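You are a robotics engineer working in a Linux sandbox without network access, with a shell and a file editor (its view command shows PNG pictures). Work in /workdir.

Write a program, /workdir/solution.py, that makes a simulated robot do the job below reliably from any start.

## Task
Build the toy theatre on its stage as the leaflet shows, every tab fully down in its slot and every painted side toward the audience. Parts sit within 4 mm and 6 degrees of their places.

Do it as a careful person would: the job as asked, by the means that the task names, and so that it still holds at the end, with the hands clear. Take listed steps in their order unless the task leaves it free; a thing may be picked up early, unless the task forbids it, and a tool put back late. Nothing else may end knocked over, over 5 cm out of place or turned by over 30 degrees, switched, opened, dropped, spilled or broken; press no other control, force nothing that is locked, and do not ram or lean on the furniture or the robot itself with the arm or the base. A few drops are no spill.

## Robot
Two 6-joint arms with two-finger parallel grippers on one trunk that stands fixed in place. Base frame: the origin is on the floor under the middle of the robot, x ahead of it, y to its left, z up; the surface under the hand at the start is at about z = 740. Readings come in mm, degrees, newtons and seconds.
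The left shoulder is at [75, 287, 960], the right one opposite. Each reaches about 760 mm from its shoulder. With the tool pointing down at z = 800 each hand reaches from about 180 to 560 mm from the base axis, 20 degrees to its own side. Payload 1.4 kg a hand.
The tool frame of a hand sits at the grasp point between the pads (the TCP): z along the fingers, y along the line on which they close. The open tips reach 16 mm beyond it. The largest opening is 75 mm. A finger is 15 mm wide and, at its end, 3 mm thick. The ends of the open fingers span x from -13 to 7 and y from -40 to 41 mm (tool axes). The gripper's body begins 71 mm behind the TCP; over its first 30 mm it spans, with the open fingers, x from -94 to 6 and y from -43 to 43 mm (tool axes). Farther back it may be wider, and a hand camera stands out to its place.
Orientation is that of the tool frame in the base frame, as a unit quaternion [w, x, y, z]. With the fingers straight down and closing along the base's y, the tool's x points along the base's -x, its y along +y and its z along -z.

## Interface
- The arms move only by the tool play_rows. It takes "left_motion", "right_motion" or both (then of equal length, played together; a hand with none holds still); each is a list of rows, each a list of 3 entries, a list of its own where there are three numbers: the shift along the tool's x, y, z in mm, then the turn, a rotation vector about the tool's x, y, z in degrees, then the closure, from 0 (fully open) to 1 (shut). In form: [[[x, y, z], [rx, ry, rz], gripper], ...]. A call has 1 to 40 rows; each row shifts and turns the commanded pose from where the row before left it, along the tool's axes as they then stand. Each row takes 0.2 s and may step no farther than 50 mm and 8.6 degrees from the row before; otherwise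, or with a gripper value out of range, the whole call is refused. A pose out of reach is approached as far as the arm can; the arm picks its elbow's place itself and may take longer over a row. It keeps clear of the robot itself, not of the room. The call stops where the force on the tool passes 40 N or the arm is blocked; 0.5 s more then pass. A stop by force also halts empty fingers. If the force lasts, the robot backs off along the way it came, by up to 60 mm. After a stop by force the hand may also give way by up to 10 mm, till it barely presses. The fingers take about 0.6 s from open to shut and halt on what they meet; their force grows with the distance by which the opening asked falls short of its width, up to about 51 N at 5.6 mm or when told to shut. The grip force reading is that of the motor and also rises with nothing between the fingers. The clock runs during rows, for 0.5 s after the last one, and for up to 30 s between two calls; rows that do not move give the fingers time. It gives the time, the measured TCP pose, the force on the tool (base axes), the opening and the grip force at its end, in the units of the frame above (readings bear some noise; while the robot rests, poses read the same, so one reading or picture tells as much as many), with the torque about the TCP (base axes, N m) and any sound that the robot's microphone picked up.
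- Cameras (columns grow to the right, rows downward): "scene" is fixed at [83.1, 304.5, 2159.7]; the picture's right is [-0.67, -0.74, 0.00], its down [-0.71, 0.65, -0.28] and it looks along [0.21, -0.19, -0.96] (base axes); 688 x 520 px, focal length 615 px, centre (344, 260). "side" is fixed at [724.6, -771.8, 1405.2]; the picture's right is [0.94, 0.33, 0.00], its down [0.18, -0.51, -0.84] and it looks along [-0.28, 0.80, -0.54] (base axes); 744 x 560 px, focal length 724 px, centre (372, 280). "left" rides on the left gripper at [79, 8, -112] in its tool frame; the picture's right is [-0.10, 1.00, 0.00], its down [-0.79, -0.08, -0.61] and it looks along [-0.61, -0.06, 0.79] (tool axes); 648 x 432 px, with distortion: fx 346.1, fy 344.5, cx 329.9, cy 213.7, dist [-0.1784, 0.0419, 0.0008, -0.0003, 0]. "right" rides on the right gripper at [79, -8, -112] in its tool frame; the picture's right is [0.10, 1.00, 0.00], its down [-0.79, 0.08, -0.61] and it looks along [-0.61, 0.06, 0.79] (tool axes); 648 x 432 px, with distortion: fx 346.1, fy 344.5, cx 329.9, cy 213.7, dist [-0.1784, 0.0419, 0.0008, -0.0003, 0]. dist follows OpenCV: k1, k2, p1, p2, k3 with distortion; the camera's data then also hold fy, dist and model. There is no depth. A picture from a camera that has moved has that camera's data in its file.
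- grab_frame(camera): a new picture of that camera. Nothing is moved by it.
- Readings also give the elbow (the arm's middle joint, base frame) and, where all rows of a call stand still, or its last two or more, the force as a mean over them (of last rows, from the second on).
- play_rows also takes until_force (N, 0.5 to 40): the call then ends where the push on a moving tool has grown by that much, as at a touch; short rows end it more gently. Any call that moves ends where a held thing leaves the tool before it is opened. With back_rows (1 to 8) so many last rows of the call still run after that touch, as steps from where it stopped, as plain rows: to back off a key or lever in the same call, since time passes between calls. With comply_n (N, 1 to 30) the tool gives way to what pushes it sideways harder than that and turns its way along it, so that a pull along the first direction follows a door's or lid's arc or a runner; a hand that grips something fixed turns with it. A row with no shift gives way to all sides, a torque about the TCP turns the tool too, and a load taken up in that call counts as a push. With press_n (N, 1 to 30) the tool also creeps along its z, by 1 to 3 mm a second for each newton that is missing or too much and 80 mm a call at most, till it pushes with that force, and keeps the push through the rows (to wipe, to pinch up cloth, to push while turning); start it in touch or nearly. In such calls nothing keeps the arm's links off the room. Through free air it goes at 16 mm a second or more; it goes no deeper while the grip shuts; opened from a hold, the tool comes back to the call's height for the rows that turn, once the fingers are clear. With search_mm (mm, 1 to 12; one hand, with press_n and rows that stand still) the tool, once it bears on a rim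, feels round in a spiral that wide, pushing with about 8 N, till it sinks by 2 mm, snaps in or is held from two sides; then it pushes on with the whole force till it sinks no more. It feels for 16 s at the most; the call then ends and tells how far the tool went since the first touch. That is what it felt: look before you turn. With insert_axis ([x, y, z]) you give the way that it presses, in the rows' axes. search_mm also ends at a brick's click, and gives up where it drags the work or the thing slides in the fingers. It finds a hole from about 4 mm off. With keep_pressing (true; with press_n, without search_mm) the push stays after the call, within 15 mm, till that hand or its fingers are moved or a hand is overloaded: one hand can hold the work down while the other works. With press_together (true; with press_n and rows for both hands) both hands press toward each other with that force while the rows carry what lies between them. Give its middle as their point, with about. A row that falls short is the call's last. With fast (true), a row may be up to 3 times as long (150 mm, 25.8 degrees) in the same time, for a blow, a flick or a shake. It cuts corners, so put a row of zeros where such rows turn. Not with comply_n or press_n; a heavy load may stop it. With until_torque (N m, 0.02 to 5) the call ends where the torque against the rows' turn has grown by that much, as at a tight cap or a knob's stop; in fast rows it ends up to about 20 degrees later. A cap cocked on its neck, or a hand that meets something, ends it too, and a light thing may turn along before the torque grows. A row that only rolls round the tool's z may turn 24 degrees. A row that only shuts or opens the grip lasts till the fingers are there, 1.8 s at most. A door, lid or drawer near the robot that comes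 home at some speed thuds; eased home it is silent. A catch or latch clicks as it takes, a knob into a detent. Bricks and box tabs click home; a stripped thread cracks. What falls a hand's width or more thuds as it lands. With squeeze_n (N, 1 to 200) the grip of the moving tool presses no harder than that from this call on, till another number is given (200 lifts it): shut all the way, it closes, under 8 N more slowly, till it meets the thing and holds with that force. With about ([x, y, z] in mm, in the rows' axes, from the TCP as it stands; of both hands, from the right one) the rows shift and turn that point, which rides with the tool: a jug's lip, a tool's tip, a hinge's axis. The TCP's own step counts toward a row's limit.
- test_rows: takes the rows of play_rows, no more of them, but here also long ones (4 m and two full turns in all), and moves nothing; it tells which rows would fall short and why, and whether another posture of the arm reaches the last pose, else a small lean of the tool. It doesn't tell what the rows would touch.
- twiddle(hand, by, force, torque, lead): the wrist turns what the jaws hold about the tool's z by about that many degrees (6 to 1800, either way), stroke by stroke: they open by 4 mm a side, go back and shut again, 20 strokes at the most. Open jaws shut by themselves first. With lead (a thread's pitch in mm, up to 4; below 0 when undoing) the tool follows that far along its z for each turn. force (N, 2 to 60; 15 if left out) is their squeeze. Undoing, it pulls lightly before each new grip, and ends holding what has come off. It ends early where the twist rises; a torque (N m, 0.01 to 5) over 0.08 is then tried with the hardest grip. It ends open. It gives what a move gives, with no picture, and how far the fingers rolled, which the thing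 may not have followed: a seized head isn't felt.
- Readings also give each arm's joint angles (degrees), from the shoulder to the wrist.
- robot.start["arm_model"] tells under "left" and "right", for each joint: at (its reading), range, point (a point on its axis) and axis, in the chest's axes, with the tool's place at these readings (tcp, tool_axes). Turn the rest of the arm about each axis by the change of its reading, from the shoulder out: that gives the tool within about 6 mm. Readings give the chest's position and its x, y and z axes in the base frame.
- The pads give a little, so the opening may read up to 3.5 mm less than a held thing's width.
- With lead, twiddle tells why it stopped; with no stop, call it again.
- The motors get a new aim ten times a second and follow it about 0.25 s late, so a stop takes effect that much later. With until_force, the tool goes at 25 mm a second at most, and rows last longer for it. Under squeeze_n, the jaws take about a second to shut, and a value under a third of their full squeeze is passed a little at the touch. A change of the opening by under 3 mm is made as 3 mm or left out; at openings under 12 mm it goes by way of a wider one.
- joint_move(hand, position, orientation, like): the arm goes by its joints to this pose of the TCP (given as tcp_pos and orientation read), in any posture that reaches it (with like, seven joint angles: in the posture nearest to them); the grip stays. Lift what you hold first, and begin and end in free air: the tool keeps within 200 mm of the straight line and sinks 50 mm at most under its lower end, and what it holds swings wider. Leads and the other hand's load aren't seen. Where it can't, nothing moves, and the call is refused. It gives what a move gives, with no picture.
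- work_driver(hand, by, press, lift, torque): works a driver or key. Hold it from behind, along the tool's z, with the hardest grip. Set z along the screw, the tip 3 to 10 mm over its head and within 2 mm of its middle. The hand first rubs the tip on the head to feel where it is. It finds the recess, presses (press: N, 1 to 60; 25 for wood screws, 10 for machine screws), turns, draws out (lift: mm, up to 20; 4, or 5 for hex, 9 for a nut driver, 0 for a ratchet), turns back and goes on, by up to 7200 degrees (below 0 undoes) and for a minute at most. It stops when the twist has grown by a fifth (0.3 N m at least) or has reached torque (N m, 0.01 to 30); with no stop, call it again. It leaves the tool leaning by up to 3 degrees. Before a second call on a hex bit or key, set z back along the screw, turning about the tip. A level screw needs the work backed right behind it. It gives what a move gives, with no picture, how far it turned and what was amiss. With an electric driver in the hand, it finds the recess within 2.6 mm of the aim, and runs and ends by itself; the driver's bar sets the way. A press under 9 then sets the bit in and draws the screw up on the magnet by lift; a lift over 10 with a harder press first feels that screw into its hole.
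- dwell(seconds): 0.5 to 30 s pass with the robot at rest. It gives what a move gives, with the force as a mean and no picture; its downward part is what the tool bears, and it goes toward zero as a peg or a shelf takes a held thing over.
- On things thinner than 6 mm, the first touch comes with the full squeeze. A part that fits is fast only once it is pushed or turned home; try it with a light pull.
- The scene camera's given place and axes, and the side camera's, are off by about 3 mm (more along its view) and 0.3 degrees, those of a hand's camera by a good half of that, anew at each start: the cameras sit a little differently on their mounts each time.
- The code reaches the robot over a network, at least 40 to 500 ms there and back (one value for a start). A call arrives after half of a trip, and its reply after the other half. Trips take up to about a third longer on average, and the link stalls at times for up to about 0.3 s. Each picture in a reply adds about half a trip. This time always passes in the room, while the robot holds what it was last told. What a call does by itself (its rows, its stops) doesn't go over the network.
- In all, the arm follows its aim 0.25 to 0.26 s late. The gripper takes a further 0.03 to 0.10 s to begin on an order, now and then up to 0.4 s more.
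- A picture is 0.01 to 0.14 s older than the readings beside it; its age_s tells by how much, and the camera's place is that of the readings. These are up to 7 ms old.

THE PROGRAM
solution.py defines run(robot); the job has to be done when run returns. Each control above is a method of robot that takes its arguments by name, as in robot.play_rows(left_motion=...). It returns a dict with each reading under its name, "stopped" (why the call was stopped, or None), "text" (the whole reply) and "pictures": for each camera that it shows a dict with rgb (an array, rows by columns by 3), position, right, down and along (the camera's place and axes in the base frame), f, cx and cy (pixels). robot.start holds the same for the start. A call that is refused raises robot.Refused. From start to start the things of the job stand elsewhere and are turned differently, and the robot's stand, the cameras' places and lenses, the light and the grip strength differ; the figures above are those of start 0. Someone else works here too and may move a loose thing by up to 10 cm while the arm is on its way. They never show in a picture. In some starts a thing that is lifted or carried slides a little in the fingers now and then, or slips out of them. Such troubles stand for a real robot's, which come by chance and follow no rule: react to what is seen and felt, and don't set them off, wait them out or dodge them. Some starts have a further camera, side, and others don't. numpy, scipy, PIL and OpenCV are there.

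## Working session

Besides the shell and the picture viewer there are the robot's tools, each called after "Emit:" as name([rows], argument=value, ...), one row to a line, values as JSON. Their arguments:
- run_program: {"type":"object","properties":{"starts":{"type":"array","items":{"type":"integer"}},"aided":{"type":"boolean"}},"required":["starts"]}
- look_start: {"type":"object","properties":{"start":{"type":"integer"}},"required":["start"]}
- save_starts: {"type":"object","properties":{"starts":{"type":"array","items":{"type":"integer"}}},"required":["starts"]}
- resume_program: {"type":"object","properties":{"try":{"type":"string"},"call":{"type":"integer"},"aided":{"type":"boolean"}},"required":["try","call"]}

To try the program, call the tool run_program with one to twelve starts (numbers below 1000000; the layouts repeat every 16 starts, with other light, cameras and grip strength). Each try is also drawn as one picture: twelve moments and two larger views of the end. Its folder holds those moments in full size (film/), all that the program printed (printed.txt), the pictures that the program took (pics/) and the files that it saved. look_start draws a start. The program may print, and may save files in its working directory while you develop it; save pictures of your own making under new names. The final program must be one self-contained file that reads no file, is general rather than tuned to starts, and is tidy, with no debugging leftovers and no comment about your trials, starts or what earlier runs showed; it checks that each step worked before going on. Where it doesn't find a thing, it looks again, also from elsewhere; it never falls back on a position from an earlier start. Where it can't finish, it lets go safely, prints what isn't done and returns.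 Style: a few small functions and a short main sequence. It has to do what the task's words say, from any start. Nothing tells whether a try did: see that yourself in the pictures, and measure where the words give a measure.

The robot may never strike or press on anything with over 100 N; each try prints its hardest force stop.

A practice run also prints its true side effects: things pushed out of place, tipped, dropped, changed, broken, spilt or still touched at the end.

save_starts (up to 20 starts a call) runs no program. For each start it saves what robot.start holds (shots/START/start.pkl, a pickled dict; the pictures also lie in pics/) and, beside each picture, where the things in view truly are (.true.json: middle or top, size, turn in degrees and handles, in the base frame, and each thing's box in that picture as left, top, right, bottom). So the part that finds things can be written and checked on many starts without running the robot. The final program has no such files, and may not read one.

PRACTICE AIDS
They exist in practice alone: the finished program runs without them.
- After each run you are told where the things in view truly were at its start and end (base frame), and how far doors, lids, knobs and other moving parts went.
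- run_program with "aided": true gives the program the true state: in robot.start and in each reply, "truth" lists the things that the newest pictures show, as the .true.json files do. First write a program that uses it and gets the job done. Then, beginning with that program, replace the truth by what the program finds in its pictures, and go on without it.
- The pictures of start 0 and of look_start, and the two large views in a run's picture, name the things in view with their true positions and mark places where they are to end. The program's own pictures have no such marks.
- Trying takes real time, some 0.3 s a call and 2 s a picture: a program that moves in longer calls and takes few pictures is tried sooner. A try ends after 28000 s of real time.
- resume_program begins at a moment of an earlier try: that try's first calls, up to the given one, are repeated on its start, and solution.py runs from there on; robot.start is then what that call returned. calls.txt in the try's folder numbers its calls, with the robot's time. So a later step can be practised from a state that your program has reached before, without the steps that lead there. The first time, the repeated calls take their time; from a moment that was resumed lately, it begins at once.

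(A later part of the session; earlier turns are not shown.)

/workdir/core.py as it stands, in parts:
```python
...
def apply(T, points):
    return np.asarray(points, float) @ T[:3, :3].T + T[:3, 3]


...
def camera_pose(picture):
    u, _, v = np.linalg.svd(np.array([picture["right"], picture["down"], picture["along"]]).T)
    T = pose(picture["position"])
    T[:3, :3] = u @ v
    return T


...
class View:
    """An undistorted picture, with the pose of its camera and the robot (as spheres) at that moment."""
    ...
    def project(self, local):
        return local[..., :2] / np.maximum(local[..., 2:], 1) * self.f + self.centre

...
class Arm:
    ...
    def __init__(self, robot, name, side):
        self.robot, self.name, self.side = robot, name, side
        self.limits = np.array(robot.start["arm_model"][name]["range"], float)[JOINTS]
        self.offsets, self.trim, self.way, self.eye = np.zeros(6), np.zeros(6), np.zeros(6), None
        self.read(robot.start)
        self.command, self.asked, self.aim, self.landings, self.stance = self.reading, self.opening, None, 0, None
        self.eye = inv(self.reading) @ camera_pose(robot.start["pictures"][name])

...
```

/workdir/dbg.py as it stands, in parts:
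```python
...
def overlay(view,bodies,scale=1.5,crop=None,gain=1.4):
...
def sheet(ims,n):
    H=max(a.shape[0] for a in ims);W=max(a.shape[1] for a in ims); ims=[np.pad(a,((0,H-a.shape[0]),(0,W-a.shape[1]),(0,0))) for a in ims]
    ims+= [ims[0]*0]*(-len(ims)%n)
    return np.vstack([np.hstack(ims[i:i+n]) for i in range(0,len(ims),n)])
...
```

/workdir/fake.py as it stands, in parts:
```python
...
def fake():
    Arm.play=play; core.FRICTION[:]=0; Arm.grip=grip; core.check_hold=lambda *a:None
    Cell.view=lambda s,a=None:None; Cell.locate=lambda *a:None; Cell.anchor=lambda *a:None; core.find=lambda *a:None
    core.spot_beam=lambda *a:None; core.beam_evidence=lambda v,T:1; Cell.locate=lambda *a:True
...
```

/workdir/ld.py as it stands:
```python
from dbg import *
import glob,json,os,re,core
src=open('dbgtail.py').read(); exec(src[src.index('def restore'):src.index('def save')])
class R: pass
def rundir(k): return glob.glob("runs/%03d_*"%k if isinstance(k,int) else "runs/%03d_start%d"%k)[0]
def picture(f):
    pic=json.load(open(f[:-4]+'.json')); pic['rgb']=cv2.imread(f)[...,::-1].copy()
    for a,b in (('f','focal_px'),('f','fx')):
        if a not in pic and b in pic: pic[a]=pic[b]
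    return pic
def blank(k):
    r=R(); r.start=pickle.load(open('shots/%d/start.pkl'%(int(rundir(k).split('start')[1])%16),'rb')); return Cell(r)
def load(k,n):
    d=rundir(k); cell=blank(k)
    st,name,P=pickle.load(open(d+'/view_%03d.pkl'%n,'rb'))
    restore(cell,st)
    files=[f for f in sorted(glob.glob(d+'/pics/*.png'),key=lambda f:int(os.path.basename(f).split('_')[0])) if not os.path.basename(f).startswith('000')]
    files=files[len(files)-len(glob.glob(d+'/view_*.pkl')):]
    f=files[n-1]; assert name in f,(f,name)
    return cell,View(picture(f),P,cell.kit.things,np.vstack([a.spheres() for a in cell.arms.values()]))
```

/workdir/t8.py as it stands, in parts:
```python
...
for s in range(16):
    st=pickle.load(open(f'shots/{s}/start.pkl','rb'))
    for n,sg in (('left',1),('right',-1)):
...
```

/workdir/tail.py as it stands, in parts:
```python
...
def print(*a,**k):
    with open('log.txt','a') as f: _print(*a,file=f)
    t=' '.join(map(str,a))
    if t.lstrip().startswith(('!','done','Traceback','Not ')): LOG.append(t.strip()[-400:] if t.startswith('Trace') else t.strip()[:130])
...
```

```bash
cd /workdir; cat runs/021_start21/log.txt | grep -v '^       \(tab\|loc\|grip\)' | cut -c1-170 | tail -150
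```

```text
     fit v50 wave n68 0.67 d[0.35, 0.38, 0.38] mv[ 0.3  0.7  0.  -0.1 -0.2  0. ]
     fit v52 wave n69 0.68 d[0.33, 0.37, 0.37] mv[ 0.4 -0.7  0.1  0.  -0.3  0.1]
     fit v54 wave n67 0.74 d[0.36, 0.38, 0.44] mv[ 0.1  8.3 -9.  -0.2 -0.  -0. ]
     fit v56 wave n47 0.61 d[0.37, 0.39, 0.47] mv[ 0.   0.   0.2  0.1  0.  -0. ]
     fit v58 wave n189 0.75 d[0.07, 0.17, 0.14] mv[-1.  -0.4  1.4  0.   3.  -0.1]
   released wave True [-1.  -0.4  1.4  0.   3.  -0.1]
== pull stage t477 c181 p58 r636
== harlequin t477 c181 p58 r636
   pick harlequin t477 c181 p58 r636 right cost 4.8 pinch(-0,44) z=(0.00,0.17,-0.98) open 29
   insert t500 c188 p59 r655 stage [-26.  54.   0.]
     fit v61 harlequi n102 0.76 d[0.39, 0.16, 0.2] mv[-0.2  2.   0.4  1.   0.1 -0.2]
     fit v63 harlequi n99 0.80 d[0.38, 0.16, 0.21] mv[-0.1 -0.  -0.2  0.1 -0.  -0. ]
     fit v65 harlequi n174 0.71 d[0.12, 0.23, 0.14] mv[ 0.2  0.1 -0.1 -0.  -0.7  0.2]
   released harlequin True [ 0.2  0.1 -0.1 -0.  -0.7  0.2]
== lady t560 c206 p65 r753
   pick lady t560 c206 p65 r753 right cost 4.9 pinch(-0,36) z=(0.00,0.00,-1.00) open 29
   insert t581 c213 p66 r769 stage [-26.  18.   0.]
     fit v68 lady n82 0.84 d[0.48, 0.17, 0.22] mv[-0.1  1.8 -0.4  1.7 -0.1 -0.1]
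     fit v70 lady n60 0.78 d[0.52, 0.16, 0.37] mv[-0.2 -0.5 -0.6  0.2  0.  -0. ]
     fit v72 lady n76 0.76 d[0.48, 0.15, 0.26] mv[-0.1  0.1  0.1 -0.   0.  -0.1]
     fit v74 lady n57 0.73 d[0.52, 0.16, 0.35] mv[-0.1 -0.1  0.1 -0.2  0.1 -0.1]
     fit v76 lady n62 0.81 d[0.5, 0.14, 0.32] mv[-0.1 -0.  -0.2  1.4  0.1 -0. ]
     fit v78 lady n72 0.74 d[0.49, 0.15, 0.27] mv[-0.2  0.1 -0.  -0.6  0.1  0. ]
     fit v80 lady n57 0.76 d[0.6, 0.16, 0.9] mv[-0.2  0.1 -0.1 -0.5  0.1 -0.1]
     fit v82 lady n69 0.76 d[0.53, 0.15, 0.3] mv[-0.1  0.1 -0.5 -0.2  0.  -0.2]
     fit v84 lady n74 0.76 d[0.55, 0.15, 0.28] mv[-0.4  0.2 -1.  -0.4  0.2  0. ]
     fit v86 lady n141 0.75 d[0.16, 0.27, 0.22] mv[-0.2 -0.5 -0.1  0.3 -0.1  0.4]
   released lady True [-0.2 -0.5 -0.1  0.3 -0.1  0.4]
== clown t690 c268 p86 r937
   pick clown t690 c268 p86 r937 right cost 5.1 pinch(-0,44) z=(0.00,0.17,-0.98) open 29
   insert t710 c275 p87 r952 stage [-26. -18.   0.]
     fit v89 clown n72 0.71 d[0.26, 0.16, 0.25] mv[-0.4  1.7  0.6  1.4  0.2  0. ]
     fit v91 clown n66 0.69 d[0.25, 0.16, 0.23] mv[-0.3 -0.2 -0.8 -0.5  0.  -0. ]
     fit v93 clown n87 0.74 d[0.27, 0.16, 0.22] mv[-0.4 -0.   0.1 -0.2  0.2 -0. ]
     fit v95 clown n126 0.70 d[0.11, 0.19, 0.2] mv[-0.5  0.2 -0.3  0.9  0.1  1.3]
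   released clown True [-0.5  0.2 -0.3  0.9  0.1  1.3]
== doctor t751 c294 p95 r1016
   pick doctor t751 c294 p95 r1016 right cost 4.9 pinch(0,44) z=(-0.00,0.00,-1.00) open 29
   insert t768 c300 p96 r1029 stage [-26. -54.   0.]
     fit v98 doctor n92 0.91 d[0.44, 0.18, 0.24] mv[-0.2  2.3  0.6  1.   0.1 -0.3]
     fit v100 doctor n90 0.87 d[0.45, 0.18, 0.24] mv[-0.2  0.1 -0.6 -0.1  0.1 -0.3]
     fit v102 doctor n208 0.84 d[0.12, 0.24, 0.15] mv[-0.1 -0.3 -0.3  1.1 -0.3 -0.2]
   released doctor True [-0.1 -0.3 -0.3  1.1 -0.3 -0.2]
== pink house t826 c319 p102 r1103
   pick pink house t826 c319 p102 r1104 left cost 5.6 pinch(14,75) z=(0.00,-0.87,-0.50) open 29
   insert t860 c327 p103 r1122 stage [ 58. -84.   0.]
     fit v105 pink hou n101 0.73 d[0.32, 0.12, 0.31] mv[-0.  -2.8 -1.2  0.3 -0.1  0. ]
     fit v107 pink hou n84 0.82 d[0.29, 0.14, 0.26] mv[-0.  -0.  -0.1  0.  -0.1 -0. ]
     fit v109 pink hou n102 0.89 d[0.31, 0.12, 0.33] mv[-0.  -0.  -0.1  0.2 -0.2 -0. ]
     fit v111 pink hou n120 0.77 d[0.15, 0.24, 0.2] mv[ 0.3 -0.1 -0.1  0.2 -0.1 -0.1]
   released pink house True [ 0.3 -0.1 -0.1  0.2 -0.1 -0.1]
== orange house t931 c355 p111 r1196
   pick orange house t931 c355 p111 r1197 left cost 5.9 pinch(14,96) z=(-0.00,-0.50,-0.87) open 29
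   insert t950 c361 p112 r1208 stage [58. 84.  0.]
     fit v114 orange h n158 0.81 d[0.22, 0.11, 0.2] mv[-0.2 -3.8 -2.4  0.2 -0.1 -0.2]
     fit v116 orange h n133 0.82 d[0.24, 0.13, 0.22] mv[-0.1  0.3  0.1 -0.  -0.   0. ]
     fit v118 orange h n172 0.78 d[0.19, 0.13, 0.19] mv[ 0.   0.1 -0.5  0.4 -0.1  0.2]
     fit v120 orange h n184 0.80 d[0.19, 0.12, 0.19] mv[-0.2 -0.3  0.1 -0.1 -0.1 -0.2]
     fit v122 orange h n178 0.82 d[0.19, 0.12, 0.18] mv[-0.1  0.3  0.2  0.3 -0.1 -0.2]
     fit v124 orange h n169 0.80 d[0.21, 0.13, 0.17] mv[-0.1 -0.2 -0.2 -0.3 -0.   0. ]
     fit v126 orange h n184 0.87 d[0.14, 0.21, 0.29] mv[ 0.3  0.1 -0.5  0.1 -0.1  0.1]
   released orange house True [ 0.3  0.1 -0.5  0.1 -0.1  0.1]
== backdrop t1026 c403 p126 r1305
   pick backdrop t1026 c403 p126 r1307 left cost 7.5 pinch(30,126) z=(0.00,-0.77,-0.64) open 29
   insert t1043 c409 p127 r1316 stage [86.  0.  0.]
     fit v129 backdrop n169 0.86 d[0.29, 0.12, 0.15] mv[ 0.2 -3.4 -1.9  0.1 -0.2  0. ]
     fit v131 backdrop n138 0.95 d[0.3, 0.13, 0.17] mv[ 0.2 -0.2 -0.2 -0.1 -0.2 -0. ]
     fit v133 backdrop n138 0.85 d[0.3, 0.13, 0.16] mv[ 0.2  0.1  0.3  0.1 -0.2  0. ]
     fit v135 backdrop n128 0.90 d[0.31, 0.13, 0.17] mv[ 0.1  8.2 -5.1  3.7 -0.1  0. ]
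     fit v137 backdrop n138 0.82 d[0.29, 0.12, 0.16] mv[ 0.2  0.2  0.   0.  -0.1  0.1]
     fit v139 backdrop n121 0.98 d[0.31, 0.13, 0.17] mv[ 0.2  0.1  0.3 -0.  -0.1  0.1]
     fit v141 backdrop n158 0.83 d[0.28, 0.12, 0.15] mv[ 0.3 -0.  -0.1  0.1 -0.2  0.1]
     fit v143 backdrop n142 0.89 d[0.29, 0.13, 0.17] mv[ 0.2  0.2 -0.   0.1 -0.1  0.1]
     fit v145 backdrop n134 0.86 d[0.29, 0.12, 0.16] mv[ 0.1 -0.2 -0.2 -0.1 -0.1  0.1]
     fit v147 backdrop n157 0.91 d[0.28, 0.12, 0.16] mv[ 0.3  0.2  0.2  0.  -0.2  0. ]
     fit v149 backdrop n338 0.87 d[0.18, 0.12, 0.11] mv[-0.   0.1  0.2 -0.1 -3.2 -0. ]
   released backdrop True [-0.   0.1  0.2 -0.1 -3.2 -0. ]
     fit v152 backdrop n150 0.58 d[0.26, 0.2, 0.16] mv[-2.6 -2.8 -0.2  0.1  2.9 -0.7]
   released backdrop True [-2.6 -2.8 -0.2  0.1  2.9 -0.7]
== left curtain t1163 c480 p152 r1445
   pick left curtain t1163 c480 p152 r1445 right cost 7.4 pinch(2,90) z=(0.00,0.17,-0.98) open 29
   insert t1190 c487 p153 r1459 stage [-54.   96.6   0. ]
     fit v155 left cur n144 0.70 d[0.16, 0.1, 0.21] mv[-0.3  4.  -4.8  1.2 -0.1 -0.2]
     fit v157 left cur n152 0.74 d[0.17, 0.1, 0.25] mv[-0.3 -0.2 -0.3 -0.1 -0.1 -0.2]
     fit v159 left cur n146 0.71 d[0.16, 0.1, 0.22] mv[-0.2 -0.   0.2  0.1 -0.1 -0.2]
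     fit v161 left cur n155 0.75 d[0.1, 0.17, 0.38] mv[ 0.2  0.6 -0.8  0.2 -0.4 -0.2]
   released left curtain True [ 0.2  0.6 -0.8  0.2 -0.4 -0.2]
== right curtain t1270 c516 p161 r1541
   pick right curtain t1270 c516 p161 r1541 right cost 6.9 pinch(-2,90) z=(-0.00,0.00,-1.00) open 29
   insert t1296 c523 p162 r1553 stage [-54.  -96.6   0. ]
     fit v164 right cu n161 0.95 d[0.17, 0.13, 0.25] mv[-0.1  4.1 -0.2  0.7 -0.2  0.1]
     fit v166 right cu n139 0.90 d[0.21, 0.13, 0.35] mv[-0.  -0.1 -0.1  0.1 -0.1  0.1]
     fit v168 right cu n230 0.91 d[0.13, 0.18, 0.36] mv[-0.   0.1  0.4  0.7 -0.1 -0.3]
   released right curtain True [-0.   0.1  0.4  0.7 -0.1 -0.3]
== left column t1333 c542 p168 r1588
   pick left column t1333 c542 p168 r1589 right cost 7.5 pinch(0,105) z=(0.50,-0.00,-0.87) open 39
   insert t1351 c548 p169 r1598 stage [-82. 116.   0.]
     fit v171 left col n212 0.78 d[0.38, 0.1, 0.3] mv[-1.   0.6  0.6  0.1 -0.5 -0. ]
     fit v173 left col n177 0.79 d[0.43, 0.1, 0.32] mv[-0.9  0.7  0.6  0.2  0.1 -0.1]
     fit v175 left col n208 0.78 d[0.28, 0.15, 0.22] mv[ 0.4 -0.  -0.  -0.1 -0.3 -0.1]
   released left column True [ 0.4 -0.  -0.  -0.1 -0.3 -0.1]
== right column t1415 c567 p175 r1643
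   pick right column t1415 c567 p175 r1644 right cost 6.0 pinch(0,105) z=(0.30,0.17,-0.94) open 47
   insert t1437 c574 p176 r1655 stage [ -82. -116.    0.]
     fit v178 right co n182 0.70 d[0.22, 0.11, 0.25] mv[ 0.8  0.4 -0.1 -0.5  0.4  0. ]
     fit v180 right co n201 0.77 d[0.25, 0.1, 0.26] mv[-0.4 -0.2  0.3 -0.1 -0.   0. ]
     fit v182 right co n204 0.77 d[0.23, 0.1, 0.25] mv[ 0.   0.1 -0.1 -0.1 -0.1  0. ]
     fit v184 right co n210 0.72 d[0.16, 0.12, 0.14] mv[-0.1 -0.2  0.3 -0.2  0.1 -0.1]
   released right column True [-0.1 -0.2  0.3 -0.2  0.1 -0.1]
       spot [-196.   112.    -8.6 -127.3   -0.   127.3]
     fit v186 beam n259 0.76 d[0.54, 0.64, 0.19] mv[37.7  3.1  3.1 -0.3 -2.7  1.7]
     fit v186 beam n254 0.74 d[0.44, 0.7, 0.15] mv[-3.   0.6  0.9 -0.7 -2.5 -0.6]
beam t1524 c604 p186 r1718 [-200.   108.3  -43.2  124.3    1.7 -129.8]
   !TROUBLE the beam cannot be passed from hand to hand t1524 c604 p186 r1719 ['main', 'run', 'attempt', 'set_beam', 'offer_beam']
Trying again: the beam cannot be passed from hand to hand.
       spot [-196.   112.    -8.6 -127.3   -0.   127.3]
       spot [-196.   112.    -8.6 -127.3   -0.   127.3]
     fit v189 beam n226 0.74 d[0.66, 0.85, 0.23] mv[40.9  3.4  2.4  0.1 -3.   2.9]
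     fit v189 beam n218 0.73 d[0.64, 0.88, 0.21] mv[-7.2 -1.5  2.1 -0.8 -2.4  0.4]
beam t1555 c611 p189 r1737 [-200.5  110.1  -42.3  124.1    0.3 -129.4]
   !TROUBLE the beam cannot be passed from hand to hand t1555 c611 p189 r1739 ['main', 'run', 'attempt', 'set_beam', 'offer_beam']
Trying again: the beam cannot be passed from hand to hand.
       spot [-196.   112.    -8.6 -127.3   -0.   127.3]
       spot [-196.   112.    -8.6 -127.3   -0.   127.3]
     fit v192 beam n236 0.71 d[0.69, 0.76, 0.24] mv[38.7  2.6  3.1  0.  -2.8  2.6]
     fit v192 beam n261 0.75 d[0.42, 0.65, 0.14] mv[-3.1  0.5  0.9 -0.8 -2.5  0.3]
beam t1585 c618 p192 r1758 [-200.   108.9  -44.1  124.     0.5 -129.6]
   !TROUBLE the beam cannot be passed from hand to hand t1585 c618 p192 r1760 ['main', 'run', 'attempt', 'set_beam', 'offer_beam']
Traceback (most recent call last):
  File "solution.py", line 1506, in run
    try: main(robot); print('done',stamp()); save('end')
         ~~~~^^^^^^^
  File "solution.py", line 1509, in main
    def main(robot): _run(Counter(robot))
                     ~~~~^^^^^^^^^^^^^^^^
  File "solution.py", line 1410, in run
    attempt(cell, step, *[cell.kit.parts[name] for name in names])
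    ~~~~~~~^^^^^^^^^^^^^^^^^^^^^^^^^^^^^^^^^^^^^^^^^^^^^^^^^^^^^^^
  File "solution.py", line 1403, in attempt
    step(cell, *things)
    ~~~~^^^^^^^^^^^^^^^
  File "solution.py", line 1463, in g
    r=f(*a,**k)
  File "solution.py", line 1320, in set_beam
    offer_beam(cell, beam)
    ~~~~~~~~~~^^^^^^^^^^^^
  File "solution.py", line 1309, in offer_beam
    raise Trouble("the beam cannot be passed from hand to hand")
<run_path>.Trouble: the beam cannot be passed from hand to hand
```

```bash
cd /workdir; for s in 23 20; do cat runs/021_start$s/log.txt | head -30 | cut -c1-200; done; head -16 runs/021_start21/log.txt | cut -c1-200
cat > t50.py <<'E'
from ld import *
ims=[]
for k,n in (((21,21),186),((21,23),17),((21,20),16)):
    cell,v=load(k,n); ims.append(overlay(v,[cell.kit.beam],1.0))
    cell,v=load(k,n-1); ims.append(overlay(v,[cell.kit.beam],1.0))
cv2.imwrite('v/a.png',sheet(ims,2))
E
python3 t50.py
```

```text
cal t141 c38 p14 r131 [479.8 149.5 771.1   0.    0.   -0.4] [array([ 1.2, -0.6,  0.4, -0.4,  2.2,  2.6]), array([-0.7,  0.1,  0.6,  1.1, -0.4, -1.2])]
       spot [-212.   168.   -22.1   -0.    -0.     0. ]
       loc v15 stage n516 1.00 at[-0.1  0.  -0.2  0.   0.   0. ]
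       loc v15 left rack n64 0.89 at[-0.1 -0.6  0.  -0.  -0.  -0. ]
       loc v15 right rack n162 0.73 at[ 0.1  0.3 -0.1  0.   0.   0. ]
     fit v16 beam n227 0.68 d[0.44, 0.29, 0.67] mv[ -6.5  -1.5 -15.   -0.2   0.5  -0. ]
     fit v16 beam n283 0.95 d[0.63, 0.42, 0.24] mv[-3.4  0.3  1.3 -0.1  5.9 -0.6]
     fit v17 beam n138 0.75 d[1.82, 1.47, 0.7] mv[ 4.6  0.3 -4.9  0.8 -0.5  0.4]
     fit v17 beam n193 0.98 d[1.45, 1.52, 0.59] mv[ 0.1  0.1  0.1  0.  -0.1 -0.5]
   !TROUBLE neither the beam's slot nor its pattern is seen t164 c44 p17 r153 ['run', 'main', 'run', 'survey', 'inspect_beam']
Traceback (most recent call last):
  File "solution.py", line 1506, in run
    try: main(robot); print('done',stamp()); save('end')
         ~~~~^^^^^^^
  File "solution.py", line 1509, in main
    def main(robot): _run(Counter(robot))
                     ~~~~^^^^^^^^^^^^^^^^
  File "solution.py", line 1408, in run
    survey(cell)
    ~~~~~~^^^^^^
  File "solution.py", line 986, in survey
    inspect_beam(cell)
    ~~~~~~~~~~~~^^^^^^
  File "solution.py", line 1463, in g
    r=f(*a,**k)
  File "solution.py", line 978, in inspect_beam
    raise Trouble("neither the beam's slot nor its pattern is seen")
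<run_path>.Trouble: neither the beam's slot nor its pattern is seen

cal t126 c36 p14 r122 [388.2  43.  770.   -0.   -0.   -1.5] [array([-0.2, -0.3,  0.5, -0.6, -1.2,  1.8]), array([ 0.3, -0.3,  1. , -0.6,  1.8, -0.9])]
       spot [-184.  -24.  -21.    0.    0.    3.]
       loc v15 stage n589 1.00 at[ 0.   0.  -0.4 -0.  -0.   0. ]
       loc v15 left rack n209 0.81 at[ 0.3 -0.4 -0.1 -0.  -0.   0.1]
       loc v15 right rack n230 0.89 at[ 0.3  0.6 -0.4  0.  -0.  -0. ]
   !TROUBLE the beam is not seen where it should be t140 c40 p16 r137 ['survey', 'inspect_beam', 'locate', 'find', 'find']
   !find failed v16 beam
Traceback (most recent call last):
  File "solution.py", line 1506, in run
    try: main(robot); print('done',stamp()); save('end')
         ~~~~^^^^^^^
  File "solution.py", line 1509, in main
    def main(robot): _run(Counter(robot))
                     ~~~~^^^^^^^^^^^^^^^^
  File "solution.py", line 1408, in run
    survey(cell)
    ~~~~~~^^^^^^
  File "solution.py", line 986, in survey
    inspect_beam(cell)
    ~~~~~~~~~~~~^^^^^^
  File "solution.py", line 1463, in g
    r=f(*a,**k)
  File "solution.py", line 973, in inspect_beam
    cell.locate(view, beam)
    ~~~~~~~~~~~^^^^^^^^^^^^
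  File "solution.py", line 733, in locate
    return find([view], thing, spread, BOARD_SEARCHES, 30)
  File "solution.py", line 1479, in find
    fit=_find(views,body,*a)
  File "solution.py", line 485, in find
cal t153 c42 p16 r146 [443.9 -79.  769.6  -0.    0.    0.2] [array([ 1.3,  0. ,  0.5,  0.1,  3.9, -3.9]), array([ 0.6, -0.2,  0.5, -0.2,  0.2,  3.2])]
       spot [-208.   112.   -20.6    0.    -0.     0. ]
       loc v17 stage n576 1.00 at[-0.  -0.1 -0.8 -0.   0.  -0. ]
       loc v17 left rack n215 0.86 at[ 0.7 -1.2 -0.3 -0.1  0.  -0.1]
       loc v17 right rack n196 0.88 at[-0.1  1.1 -0.4  0.   0.  -0. ]
     fit v18 beam n258 0.71 d[0.16, 0.42, 0.31] mv[-11.5   6.  -15.9   0.    1.2   0.8]
     fit v18 beam n358 0.97 d[0.29, 0.38, 0.09] mv[-3.4 -0.8 -0.2 -0.1 -0.7 -0.2]
beam t167 c46 p18 r159 [-207.1  118.9  -21.3  126.2    1.2 -127.8]
== pull right rack t167 c46 p18 r159
== pull left rack t167 c46 p18 r159
== bridge t167 c46 p18 r160
   pick bridge t167 c46 p18 r160 left cost 4.8 pinch(0,50) z=(0.00,-0.77,-0.64) open 29
       loc v19 left rack n90 0.89 at[-1.3  1.2 -0.1  0.1  0.2  0. ]
       grip 0 2.2
   insert t188 c53 p19 r184 stage [58.  0.  0.]
       loc v20 stage n310 0.99 at[-2.2 -2.6  0.8 -0.2 -0.1 -0.3]
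```

View /workdir/v/a.png

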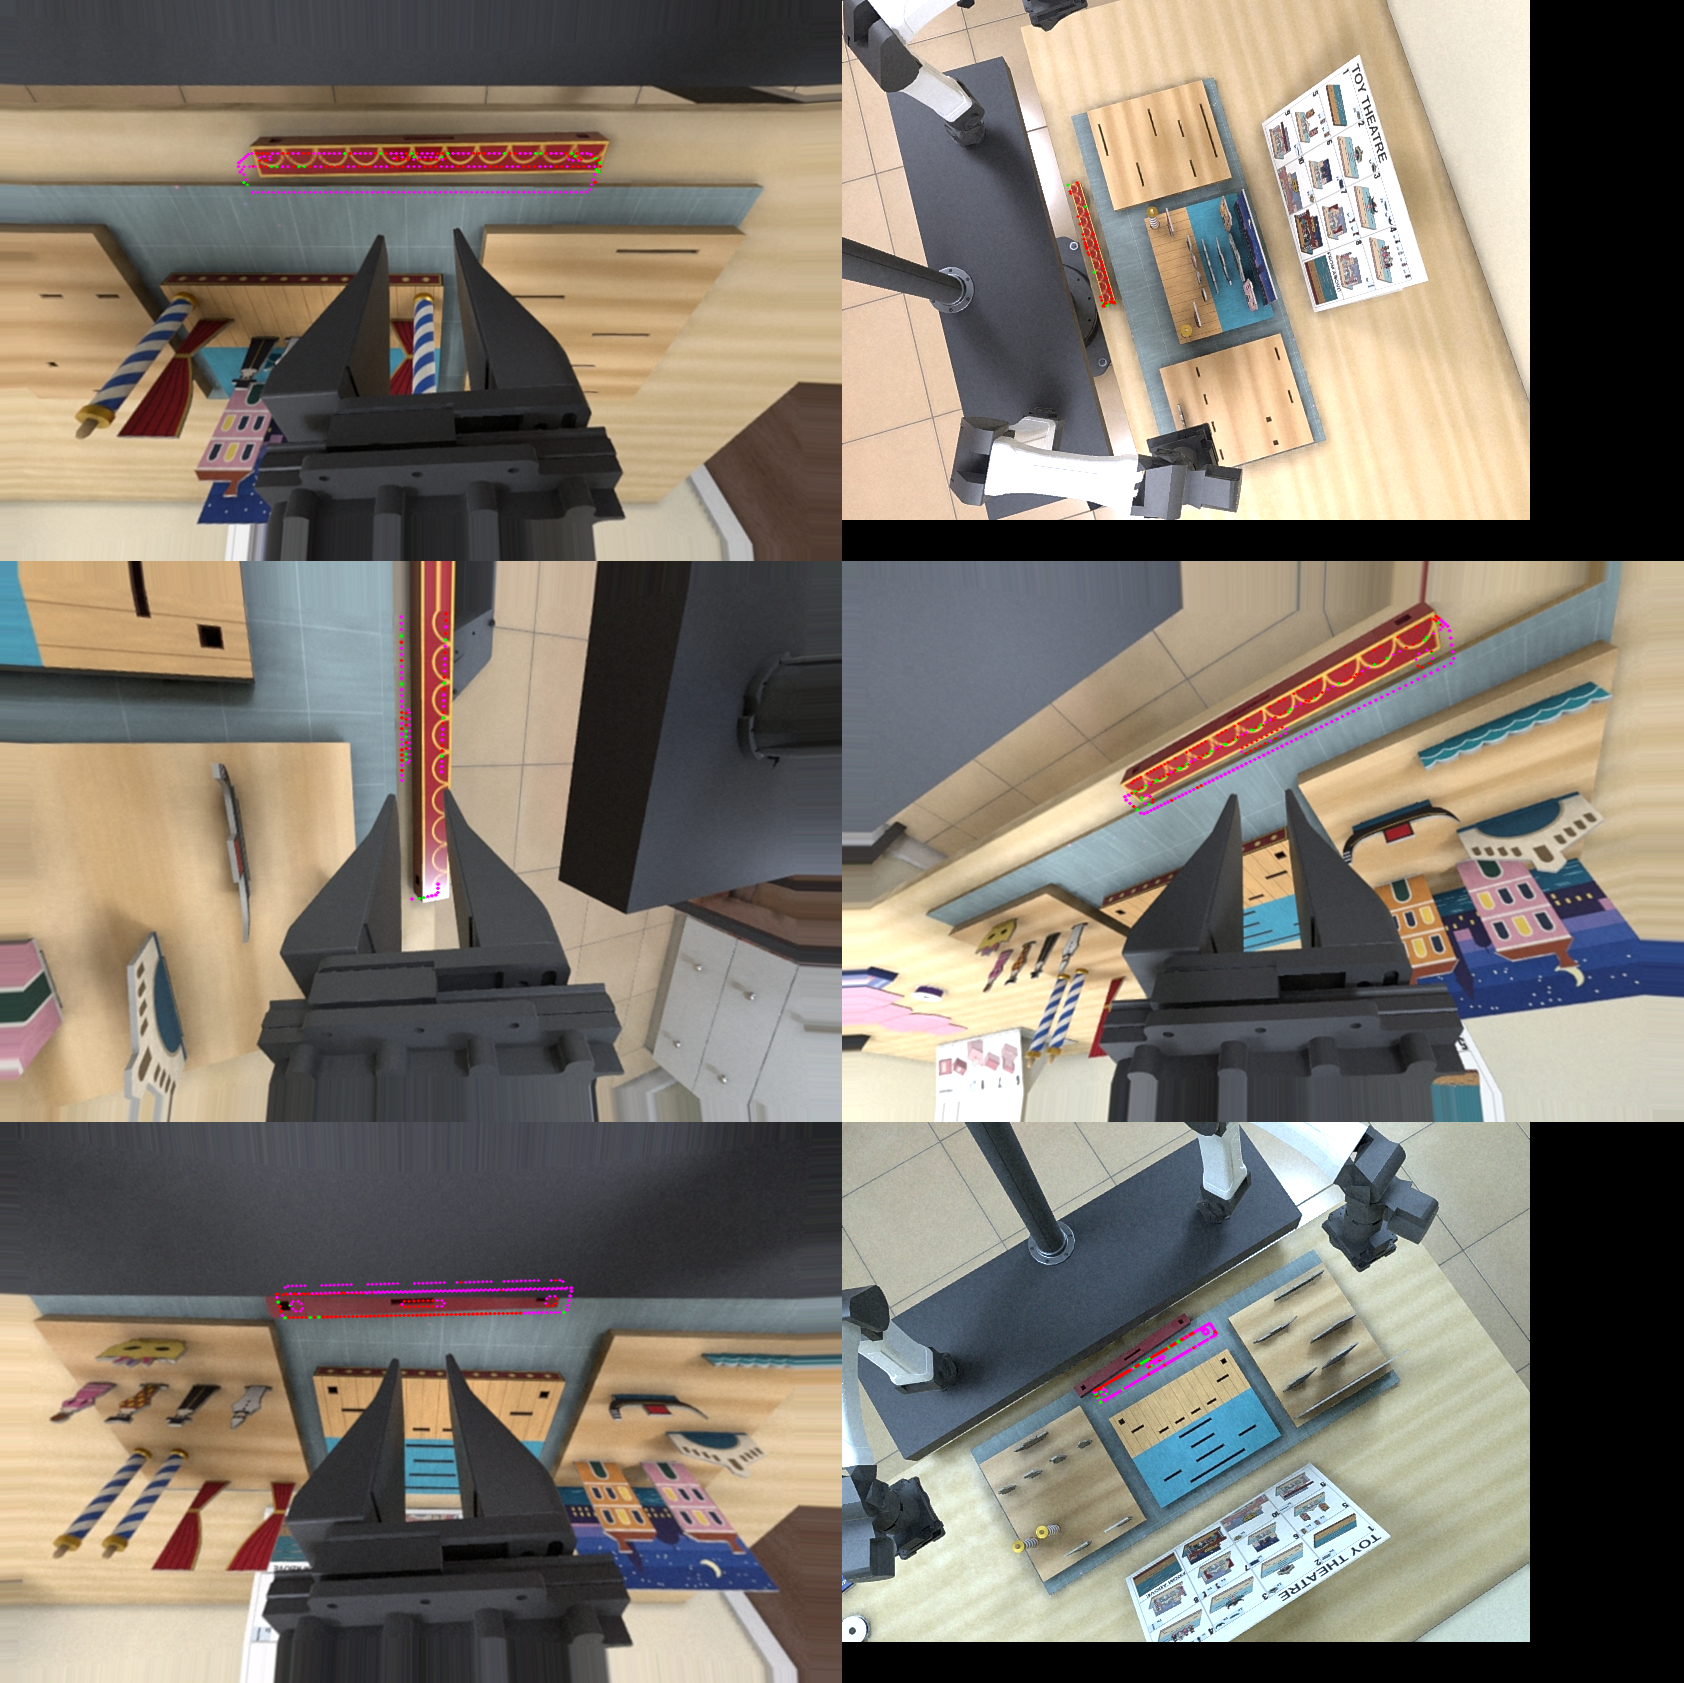

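```bash
cd /workdir; cat > t51.py <<'E'
from ld import *
ims=[]
for s in (0,13,4,5,7,12,15,10):
    st=pickle.load(open(f'shots/{s}/start.pkl','rb'))
    if 'side' not in st['pictures']: print(s,'no side'); continue
    p=st['pictures']['side']; v=View(p,camera_pose(p),[],np.zeros((0,4)))
    import fake; x,y=fake.LAY[s]
    c=v.project(apply(inv(v.pose),(x-180,y+40,760))).astype(int)
    im=v.image[max(c[1]-60,0):c[1]+60,max(c[0]-70,0):c[0]+70]
    ims.append(cv2.putText(cv2.resize(np.clip(im*1.3,0,255).astype('u1')[...,::-1].copy(),None,fx=3,fy=3,interpolation=cv2.INTER_CUBIC),str(s),(5,25),0,1,(0,0,255),2))
cv2.imwrite('v/a.png',sheet(ims,4))
E
python3 t51.py; grep -n '== wave' -A70 runs/021_start26/log.txt | cut -c1-150 | head -120
```

```text
219:== wave t628 c299 p71 r816
220-   pick wave t628 c299 p71 r817 left cost 5.4 pinch(16,16) z=(-0.00,-0.17,-0.98) open 29
221-       loc v72 left rack n94 0.74 at[-90.3   2.6  -1.1   0.8   0.5  -0.3]
222-       grip 0 2.3
223-   insert t657 c307 p72 r837 stage [2. 0. 0.]
224-       loc v73 stage n244 0.95 at[-1.8 -2.7  0.5 -0.   0.  -0.2]
225-       loc v74 stage n260 0.93 at[-1.8  1.9  1.6  0.4 -0.  -0.2]
226-     fit v74 wave n112 0.73 d[0.28, 0.12, 0.18] mv[-0.3  0.2 -0.6  0.2  0.1 -0.3]
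227-       tab 1.42 h 15.5 [-1.3  0.   3.5  0.   0.3  0.2]
228-       tab 0.48 h 15.2 [0.3 0.5 3.2 0.  0.1 0. ]
229-       loc v75 stage n226 0.91 at[-1.8 -2.8 -0.1 -0.   0.  -0.2]
230-       loc v76 stage n258 0.99 at[-1.9  1.3  1.3  0.4  0.  -0.3]
231-     fit v76 wave n114 0.66 d[0.28, 0.12, 0.19] mv[-0.3 -0.3 -0.1 -0.1  0.1 -0.2]
232-       tab 0.33 h 15.7 [ 0.3  0.2  3.7 -0.1  0.1  0. ]
233-       tab 1.10 h 9.3 [ 0.2 -1.1 -2.8 -0.1  0.   0.1]
234-       tab 0.96 h 8.3 [ 0.  -1.  -3.8 -0.2  0.  -0. ]
235-       tab 0.40 h 17.7 [ 0.3 -0.   5.6 -0.1 -0.3  0.1]
236-       loc v77 stage n226 0.91 at[-1.9 -2.8 -0.2 -0.   0.  -0.3]
237-       loc v78 stage n252 0.96 at[-2.   0.5  1.   0.3  0.1 -0.3]
238-     fit v78 wave n116 0.72 d[0.22, 0.11, 0.2] mv[-0.3 -6.2 -4.7  5.4  0.  -0.2]
239-       tab 5.19 h 16.2 [ 0.5 -5.   1.   5.3 -0.4  0.2]
240-       tab 1.41 h 14.0 [-1.4  0.4  1.8  0.3  0.5 -0.1]
241-       tab 1.45 h 16.5 [ 0.1 -1.4  4.4  0.2 -0.1 -0.1]
242-       tab 1.18 h 15.5 [-0.1 -1.2  3.4 -0.1 -0.2 -0.1]
243-       tab 0.52 h 17.3 [ 0.5 -0.2  5.3 -0.1 -0.1  0. ]
244-       loc v79 stage n234 0.92 at[-1.9 -2.5 -0.2  0.   0.1 -0.2]
245-       loc v80 stage n250 0.93 at[-2.1 -0.3  0.7  0.3  0.1 -0.3]
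246-     fit v80 wave n103 0.66 d[0.23, 0.11, 0.25] mv[-0.3 -0.1 -0.1  0.4  0.1 -0.1]
247-       tab 0.56 h 17.4 [ 0.5 -0.6  5.2  0.3 -0.1  0. ]
248-       tab 0.76 h 11.3 [ 0.3 -0.8 -0.9  0.3 -0.1 -0. ]
249-       tab 0.76 h 11.3 [ 0.3 -0.8 -0.9  0.3 -0.1 -0. ]
250-       tab 1.59 h 13.0 [-1.5  0.6  0.9  0.1  0.4 -0.1]
251-       tab 1.24 h 16.6 [ 1.2  0.2  4.6  0.1 -0.2 -0.1]
252-       tab 1.20 h 17.0 [ 1.2 -0.5  4.8 -0.3 -0.3  0. ]
253-       tab 0.43 h 15.4 [ 0.4 -0.3  3.3  0.2  0.1  0.1]
254-       loc v81 stage n244 0.96 at[-2.1 -2.1 -0.1  0.   0.1 -0.2]
255-       loc v82 stage n247 0.93 at[-2.3 -1.   0.5  0.3  0.2 -0.3]
256-     fit v82 wave n114 0.66 d[0.24, 0.11, 0.21] mv[-0.3  0.3  0.3  0.  -0.  -0. ]
257-       tab 0.66 h 15.6 [ 0.5 -0.3  3.5  0.2  0.   0.2]
258-       tab 1.20 h 11.6 [ 0.6 -1.2 -0.5  0.1 -0.1  0.2]
259-       tab 1.20 h 11.6 [ 0.6 -1.2 -0.5  0.1 -0.1  0.2]
260-       tab 1.56 h 17.7 [ 1.5  0.2  5.6 -0.2 -0.2  0.2]
261-       tab 0.47 h 16.6 [-0.5 -0.5  4.6 -0.1 -0.2 -0. ]
262-       loc v83 stage n216 0.94 at[-2.1 -2.7 -0.2  0.1  0.1 -0.2]
263-       loc v84 stage n240 0.99 at[-2.4 -1.4  0.4  0.2  0.2 -0.4]
264-     fit v84 wave n111 0.72 d[0.27, 0.13, 0.21] mv[-0.1 -0.6 -0.2 -0.3 -0.4 -0.2]
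265-       tab 0.49 h 16.7 [-0.2 -0.5  4.5 -0.4 -0.6 -0.2]
266-       tab 0.65 h 11.5 [-0.4 -0.6 -0.7 -0.4 -0.4 -0.2]
267-       tab 0.65 h 11.5 [-0.4 -0.6 -0.7 -0.4 -0.4 -0.2]
268-       tab 0.80 h 14.6 [-0.4 -0.8  2.6  0.   0.2 -0.1]
269-       tab 0.51 h 15.3 [-0.1 -0.5  3.3  0.   0.2 -0. ]
270-       loc v85 stage n230 0.95 at[-2.  -2.8 -0.2  0.1  0.  -0.2]
271-       loc v86 stage n240 0.99 at[-2.6 -1.7  0.4  0.2  0.3 -0.4]
272-     fit v86 wave n106 0.66 d[0.23, 0.13, 0.22] mv[-0.2  0.2 -0.   0.2 -0.2 -0.1]
273-       tab 0.32 h 15.4 [-0.3 -0.1  3.2  0.2  0.4  0.1]
274-       tab 0.25 h 11.4 [ 0.2 -0.  -0.7  0.2  0.3  0.1]
275-       tab 0.25 h 11.4 [ 0.2 -0.  -0.7  0.2  0.3  0.1]
276-       tab 0.25 h 15.9 [-0.  -0.3  3.8  0.1 -0.3  0. ]
277-       loc v87 stage n227 0.92 at[-2.2 -2.6 -0.4  0.1  0.1 -0.2]
278-       loc v88 stage n242 0.98 at[-2.7 -2.   0.5  0.2  0.3 -0.4]
279-     fit v88 wave n119 0.73 d[0.26, 0.11, 0.19] mv[-0.3 -0.2  0.   0.2 -0.  -0.2]
280-       tab 0.62 h 16.2 [ 0.1 -0.6  4.   0.2 -0.1 -0. ]
281-       tab 1.22 h 11.6 [ 0.3 -1.2 -0.5  0.1 -0.1 -0.1]
282-       tab 1.22 h 11.6 [ 0.3 -1.2 -0.5  0.1 -0.1 -0.1]
283-       tab 0.56 h 15.7 [-0.5 -0.4  3.7  0.1 -0.1  0. ]
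284-       loc v89 stage n237 0.93 at[-2.  -2.9  0.1  0.1  0.  -0.3]
285-       loc v90 stage n228 0.92 at[-2.5 -2.1  0.3  0.2  0.3 -0.3]
286-     fit v90 wave n114 0.65 d[0.25, 0.12, 0.22] mv[-0.3  0.6  0.2  0.2 -0.  -0. ]
287-       tab 0.87 h 15.6 [-0.7  0.6  3.4  0.3 -0.   0.2]
288-       tab 0.44 h 16.8 [ 0.4  0.4  4.6 -0.2 -0.2 -0.1]
289-       loc v91 stage n247 0.96 at[-2.1 -2.7 -0.1 -0.   0.1 -0.2]
--
309:== wave t792 c376 p95 r1043
310-   insert t792 c376 p95 r1043 stage [2. 0. 0.]
311-       loc v96 stage n261 0.97 at[-2.2 -2.7 -0.2 -0.   0.1 -0.3]
312-       loc v97 stage n220 0.91 at[-2.9  2.3  1.5  0.6 -0.  -0.2]
313-     fit v97 wave n108 0.72 d[0.18, 0.1, 0.15] mv[-0.4  0.2  0.6 -0.4  0.2 -0.1]
314-       tab 0.41 h 15.1 [0.1 0.4 3.1 0.  0.  0.1]
315-       loc v98 stage n207 0.94 at[-2.  -2.6 -0.3  0.1  0.1 -0.2]
316-       loc v99 stage n210 0.97 at[-2.8  2.   1.9  0.6 -0.  -0.2]
317-     fit v99 wave n119 0.65 d[0.13, 0.11, 0.12] mv[-0.3  0.6 -0.3  0.2  0.  -0.2]
318-       tab 1.02 h 14.9 [ 0.1  1.   2.8  0.2 -0.2  0. ]
319-       tab 1.72 h 16.9 [ 1.7  0.3  4.8 -0.2 -0.2 -0.1]
320-       tab 0.82 h 17.6 [ 0.7 -0.6  5.5 -0.  -0.2  0.2]
321-       tab 1.39 h 15.5 [-1.4  0.2  3.4  0.2  0.4  0. ]
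322-       tab 1.37 h 13.4 [-1.3  0.6  1.2  0.3  0.3  0. ]
323-       tab 1.35 h 16.9 [ 1.3 -0.8  4.7 -0.3 -0.3 -0. ]
324-       loc v100 stage n223 0.93 at[-2.  -2.6 -0.3  0.   0.1 -0.2]
325-       loc v101 stage n198 0.94 at[-1.9  2.3  2.9  0.7 -0.1 -0.2]
326-     fit v101 wave n103 0.60 d[0.19, 0.12, 0.12] mv[-0.3  0.6  0.3 -0.4  0.  -0.1]
327-       tab 1.27 h 17.4 [ 1.2 -0.4  5.1 -0.6 -0.3 -0. ]
328-       tab 0.75 h 14.8 [-0.4 -0.8  2.8  0.   0.2 -0.3]
329-       loc v102 stage n199 0.95 at[-2.  -2.7 -0.  -0.   0.  -0.3]
330-       loc v103 stage n179 0.98 at[-1.8  2.3  3.3  0.7 -0.1 -0.3]
331-     fit v103 wave n98 0.60 d[0.19, 0.13, 0.13] mv[-0.3 -0.1 -0.1  0.1 -0.1 -0.2]
332-       tab 0.81 h 14.5 [-0.3 -0.8  2.4  0.2  0.2 -0.2]
333-       tab 0.91 h 11.6 [-0.1 -0.9 -0.5  0.2  0.2 -0.2]
334-       tab 0.91 h 11.6 [-0.1 -0.9 -0.5  0.2  0.2 -0.2]
335-       tab 0.93 h 17.0 [ 0.9 -0.4  4.8 -0.3 -0.2  0.1]
336-       tab 1.12 h 16.8 [ 1.1 -0.2  4.8  0.1 -0.1 -0.1]
337-       tab 0.54 h 15.2 [ 0.5 -0.   3.1  0.2 -0.1  0. ]
338-       loc v104 stage n209 0.90 at[-2.1 -2.7  0.1  0.   0.1 -0.2]
339-       loc v105 stage n188 0.98 at[-1.4  2.3  4.1  0.8 -0.1 -0.3]
340-     fit v105 wave n97 0.59 d[0.18, 0.13, 0.13] mv[-0.2  0.4 -0.  -0.   0.  -0.2]
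341-       tab 0.60 h 15.0 [ 0.6  0.5  3.   0.1 -0.  -0.1]
342-       tab 0.48 h 11.2 [-0.3  0.5 -0.8  0.1 -0.  -0.1]
343-       tab 0.48 h 11.2 [-0.3  0.5 -0.8  0.1 -0.  -0.1]
344-       tab 0.47 h 17.2 [ 0.2  0.5  5.1 -0.2 -0.1  0.1]
345-       loc v106 stage n219 0.93 at[-2.2 -2.8 -0.3  0.   0.1 -0.2]
346-       loc v107 stage n208 0.98 at[-1.   2.4  4.4  0.8 -0.2 -0.3]
347-     fit v107 wave n101 0.59 d[0.19, 0.11, 0.12] mv[-0.3 -0.2  0.1  0.1  0.  -0.2]
348-       tab 0.39 h 17.6 [ 0.3  0.3  5.6 -0.1 -0.2  0.2]
349-       tab 0.87 h 11.9 [ 0.8 -0.3 -0.2 -0.1 -0.2  0.2]
350-       tab 0.87 h 11.9 [ 0.8 -0.3 -0.2 -0.1 -0.2  0.2]
351-       tab 1.05 h 16.3 [ 1.  -0.8  4.1 -0.2 -0.2  0.1]
352-       tab 1.61 h 16.9 [ 1.6 -1.5  4.8 -0.1 -0.2  0.1]
353-       tab 2.42 h 12.5 [-2.4  0.6  0.5  0.1  0.3 -0. ]
354-       tab 1.64 h 16.6 [ 1.6 -0.2  4.6  0.  -0.1  0. ]
355-       tab 0.68 h 15.2 [-0.2  0.7  3.2  0.1  0.1  0.1]
356-       loc v108 stage n198 0.93 at[-1.8 -2.9 -0.2 -0.   0.1 -0.2]
```

View /workdir/v/a.png

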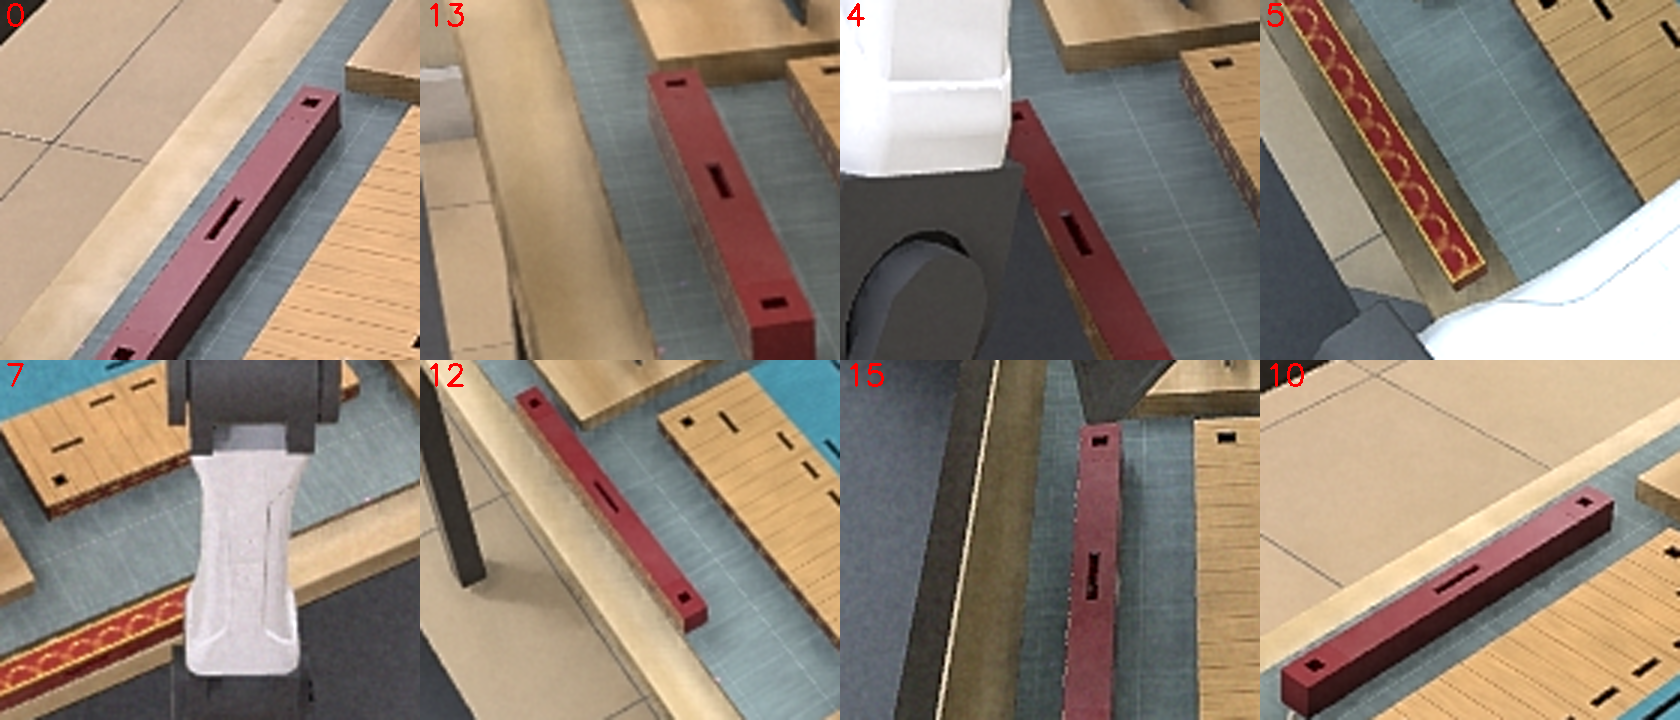

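```bash
cd /workdir; ls runs/020_start13 runs/020_start13/film | head -60; cat > t52.py <<'E'
from ld import *
ims=[]
for k,n,box in (((21,21),186,(230,100,630,200)),((21,23),16,(260,30,620,260)),((21,23),17,(370,0,490,360)),((21,21),18,None)):
    cell,v=load(k,n); im=np.clip(v.image*1.5,0,255).astype('u1')[...,::-1]
    if box: im=im[box[1]:box[3],box[0]:box[2]]
    if n==17: im=np.rot90(im)
    s=1400/im.shape[1] if box else 1
    ims.append(cv2.resize(im.copy(),None,fx=s,fy=s,interpolation=cv2.INTER_CUBIC))
cv2.imwrite('v/a.png',np.vstack(ims[:3]))
E
python3 t52.py
```

```text
runs/020_start13:
calls.txt
film
film.png
log.txt
pics
printed.txt
solution.py
st_350_left_curtain.pkl
st_375_right_curtain.pkl
st_396_left_column.pkl
st_426_right_column.pkl
st_451_beam.pkl
st_483_crest.pkl
st_515_end.pkl
view_001.pkl
view_002.pkl
view_003.pkl
view_004.pkl
view_005.pkl
view_006.pkl
view_007.pkl
view_008.pkl
view_009.pkl
view_010.pkl
view_011.pkl
view_012.pkl
view_013.pkl
view_014.pkl
view_015.pkl
view_016.pkl
view_017.pkl
view_018.pkl
view_019.pkl
view_020.pkl
view_021.pkl
view_022.pkl
view_023.pkl
view_024.pkl
view_025.pkl
view_026.pkl
view_027.pkl
view_028.pkl
view_029.pkl
view_030.pkl
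view_031.pkl
view_032.pkl
view_033.pkl
view_034.pkl
view_035.pkl
view_036.pkl
view_037.pkl
view_038.pkl
view_039.pkl
view_040.pkl
view_041.pkl
view_042.pkl
view_043.pkl
view_044.pkl
view_045.pkl
```

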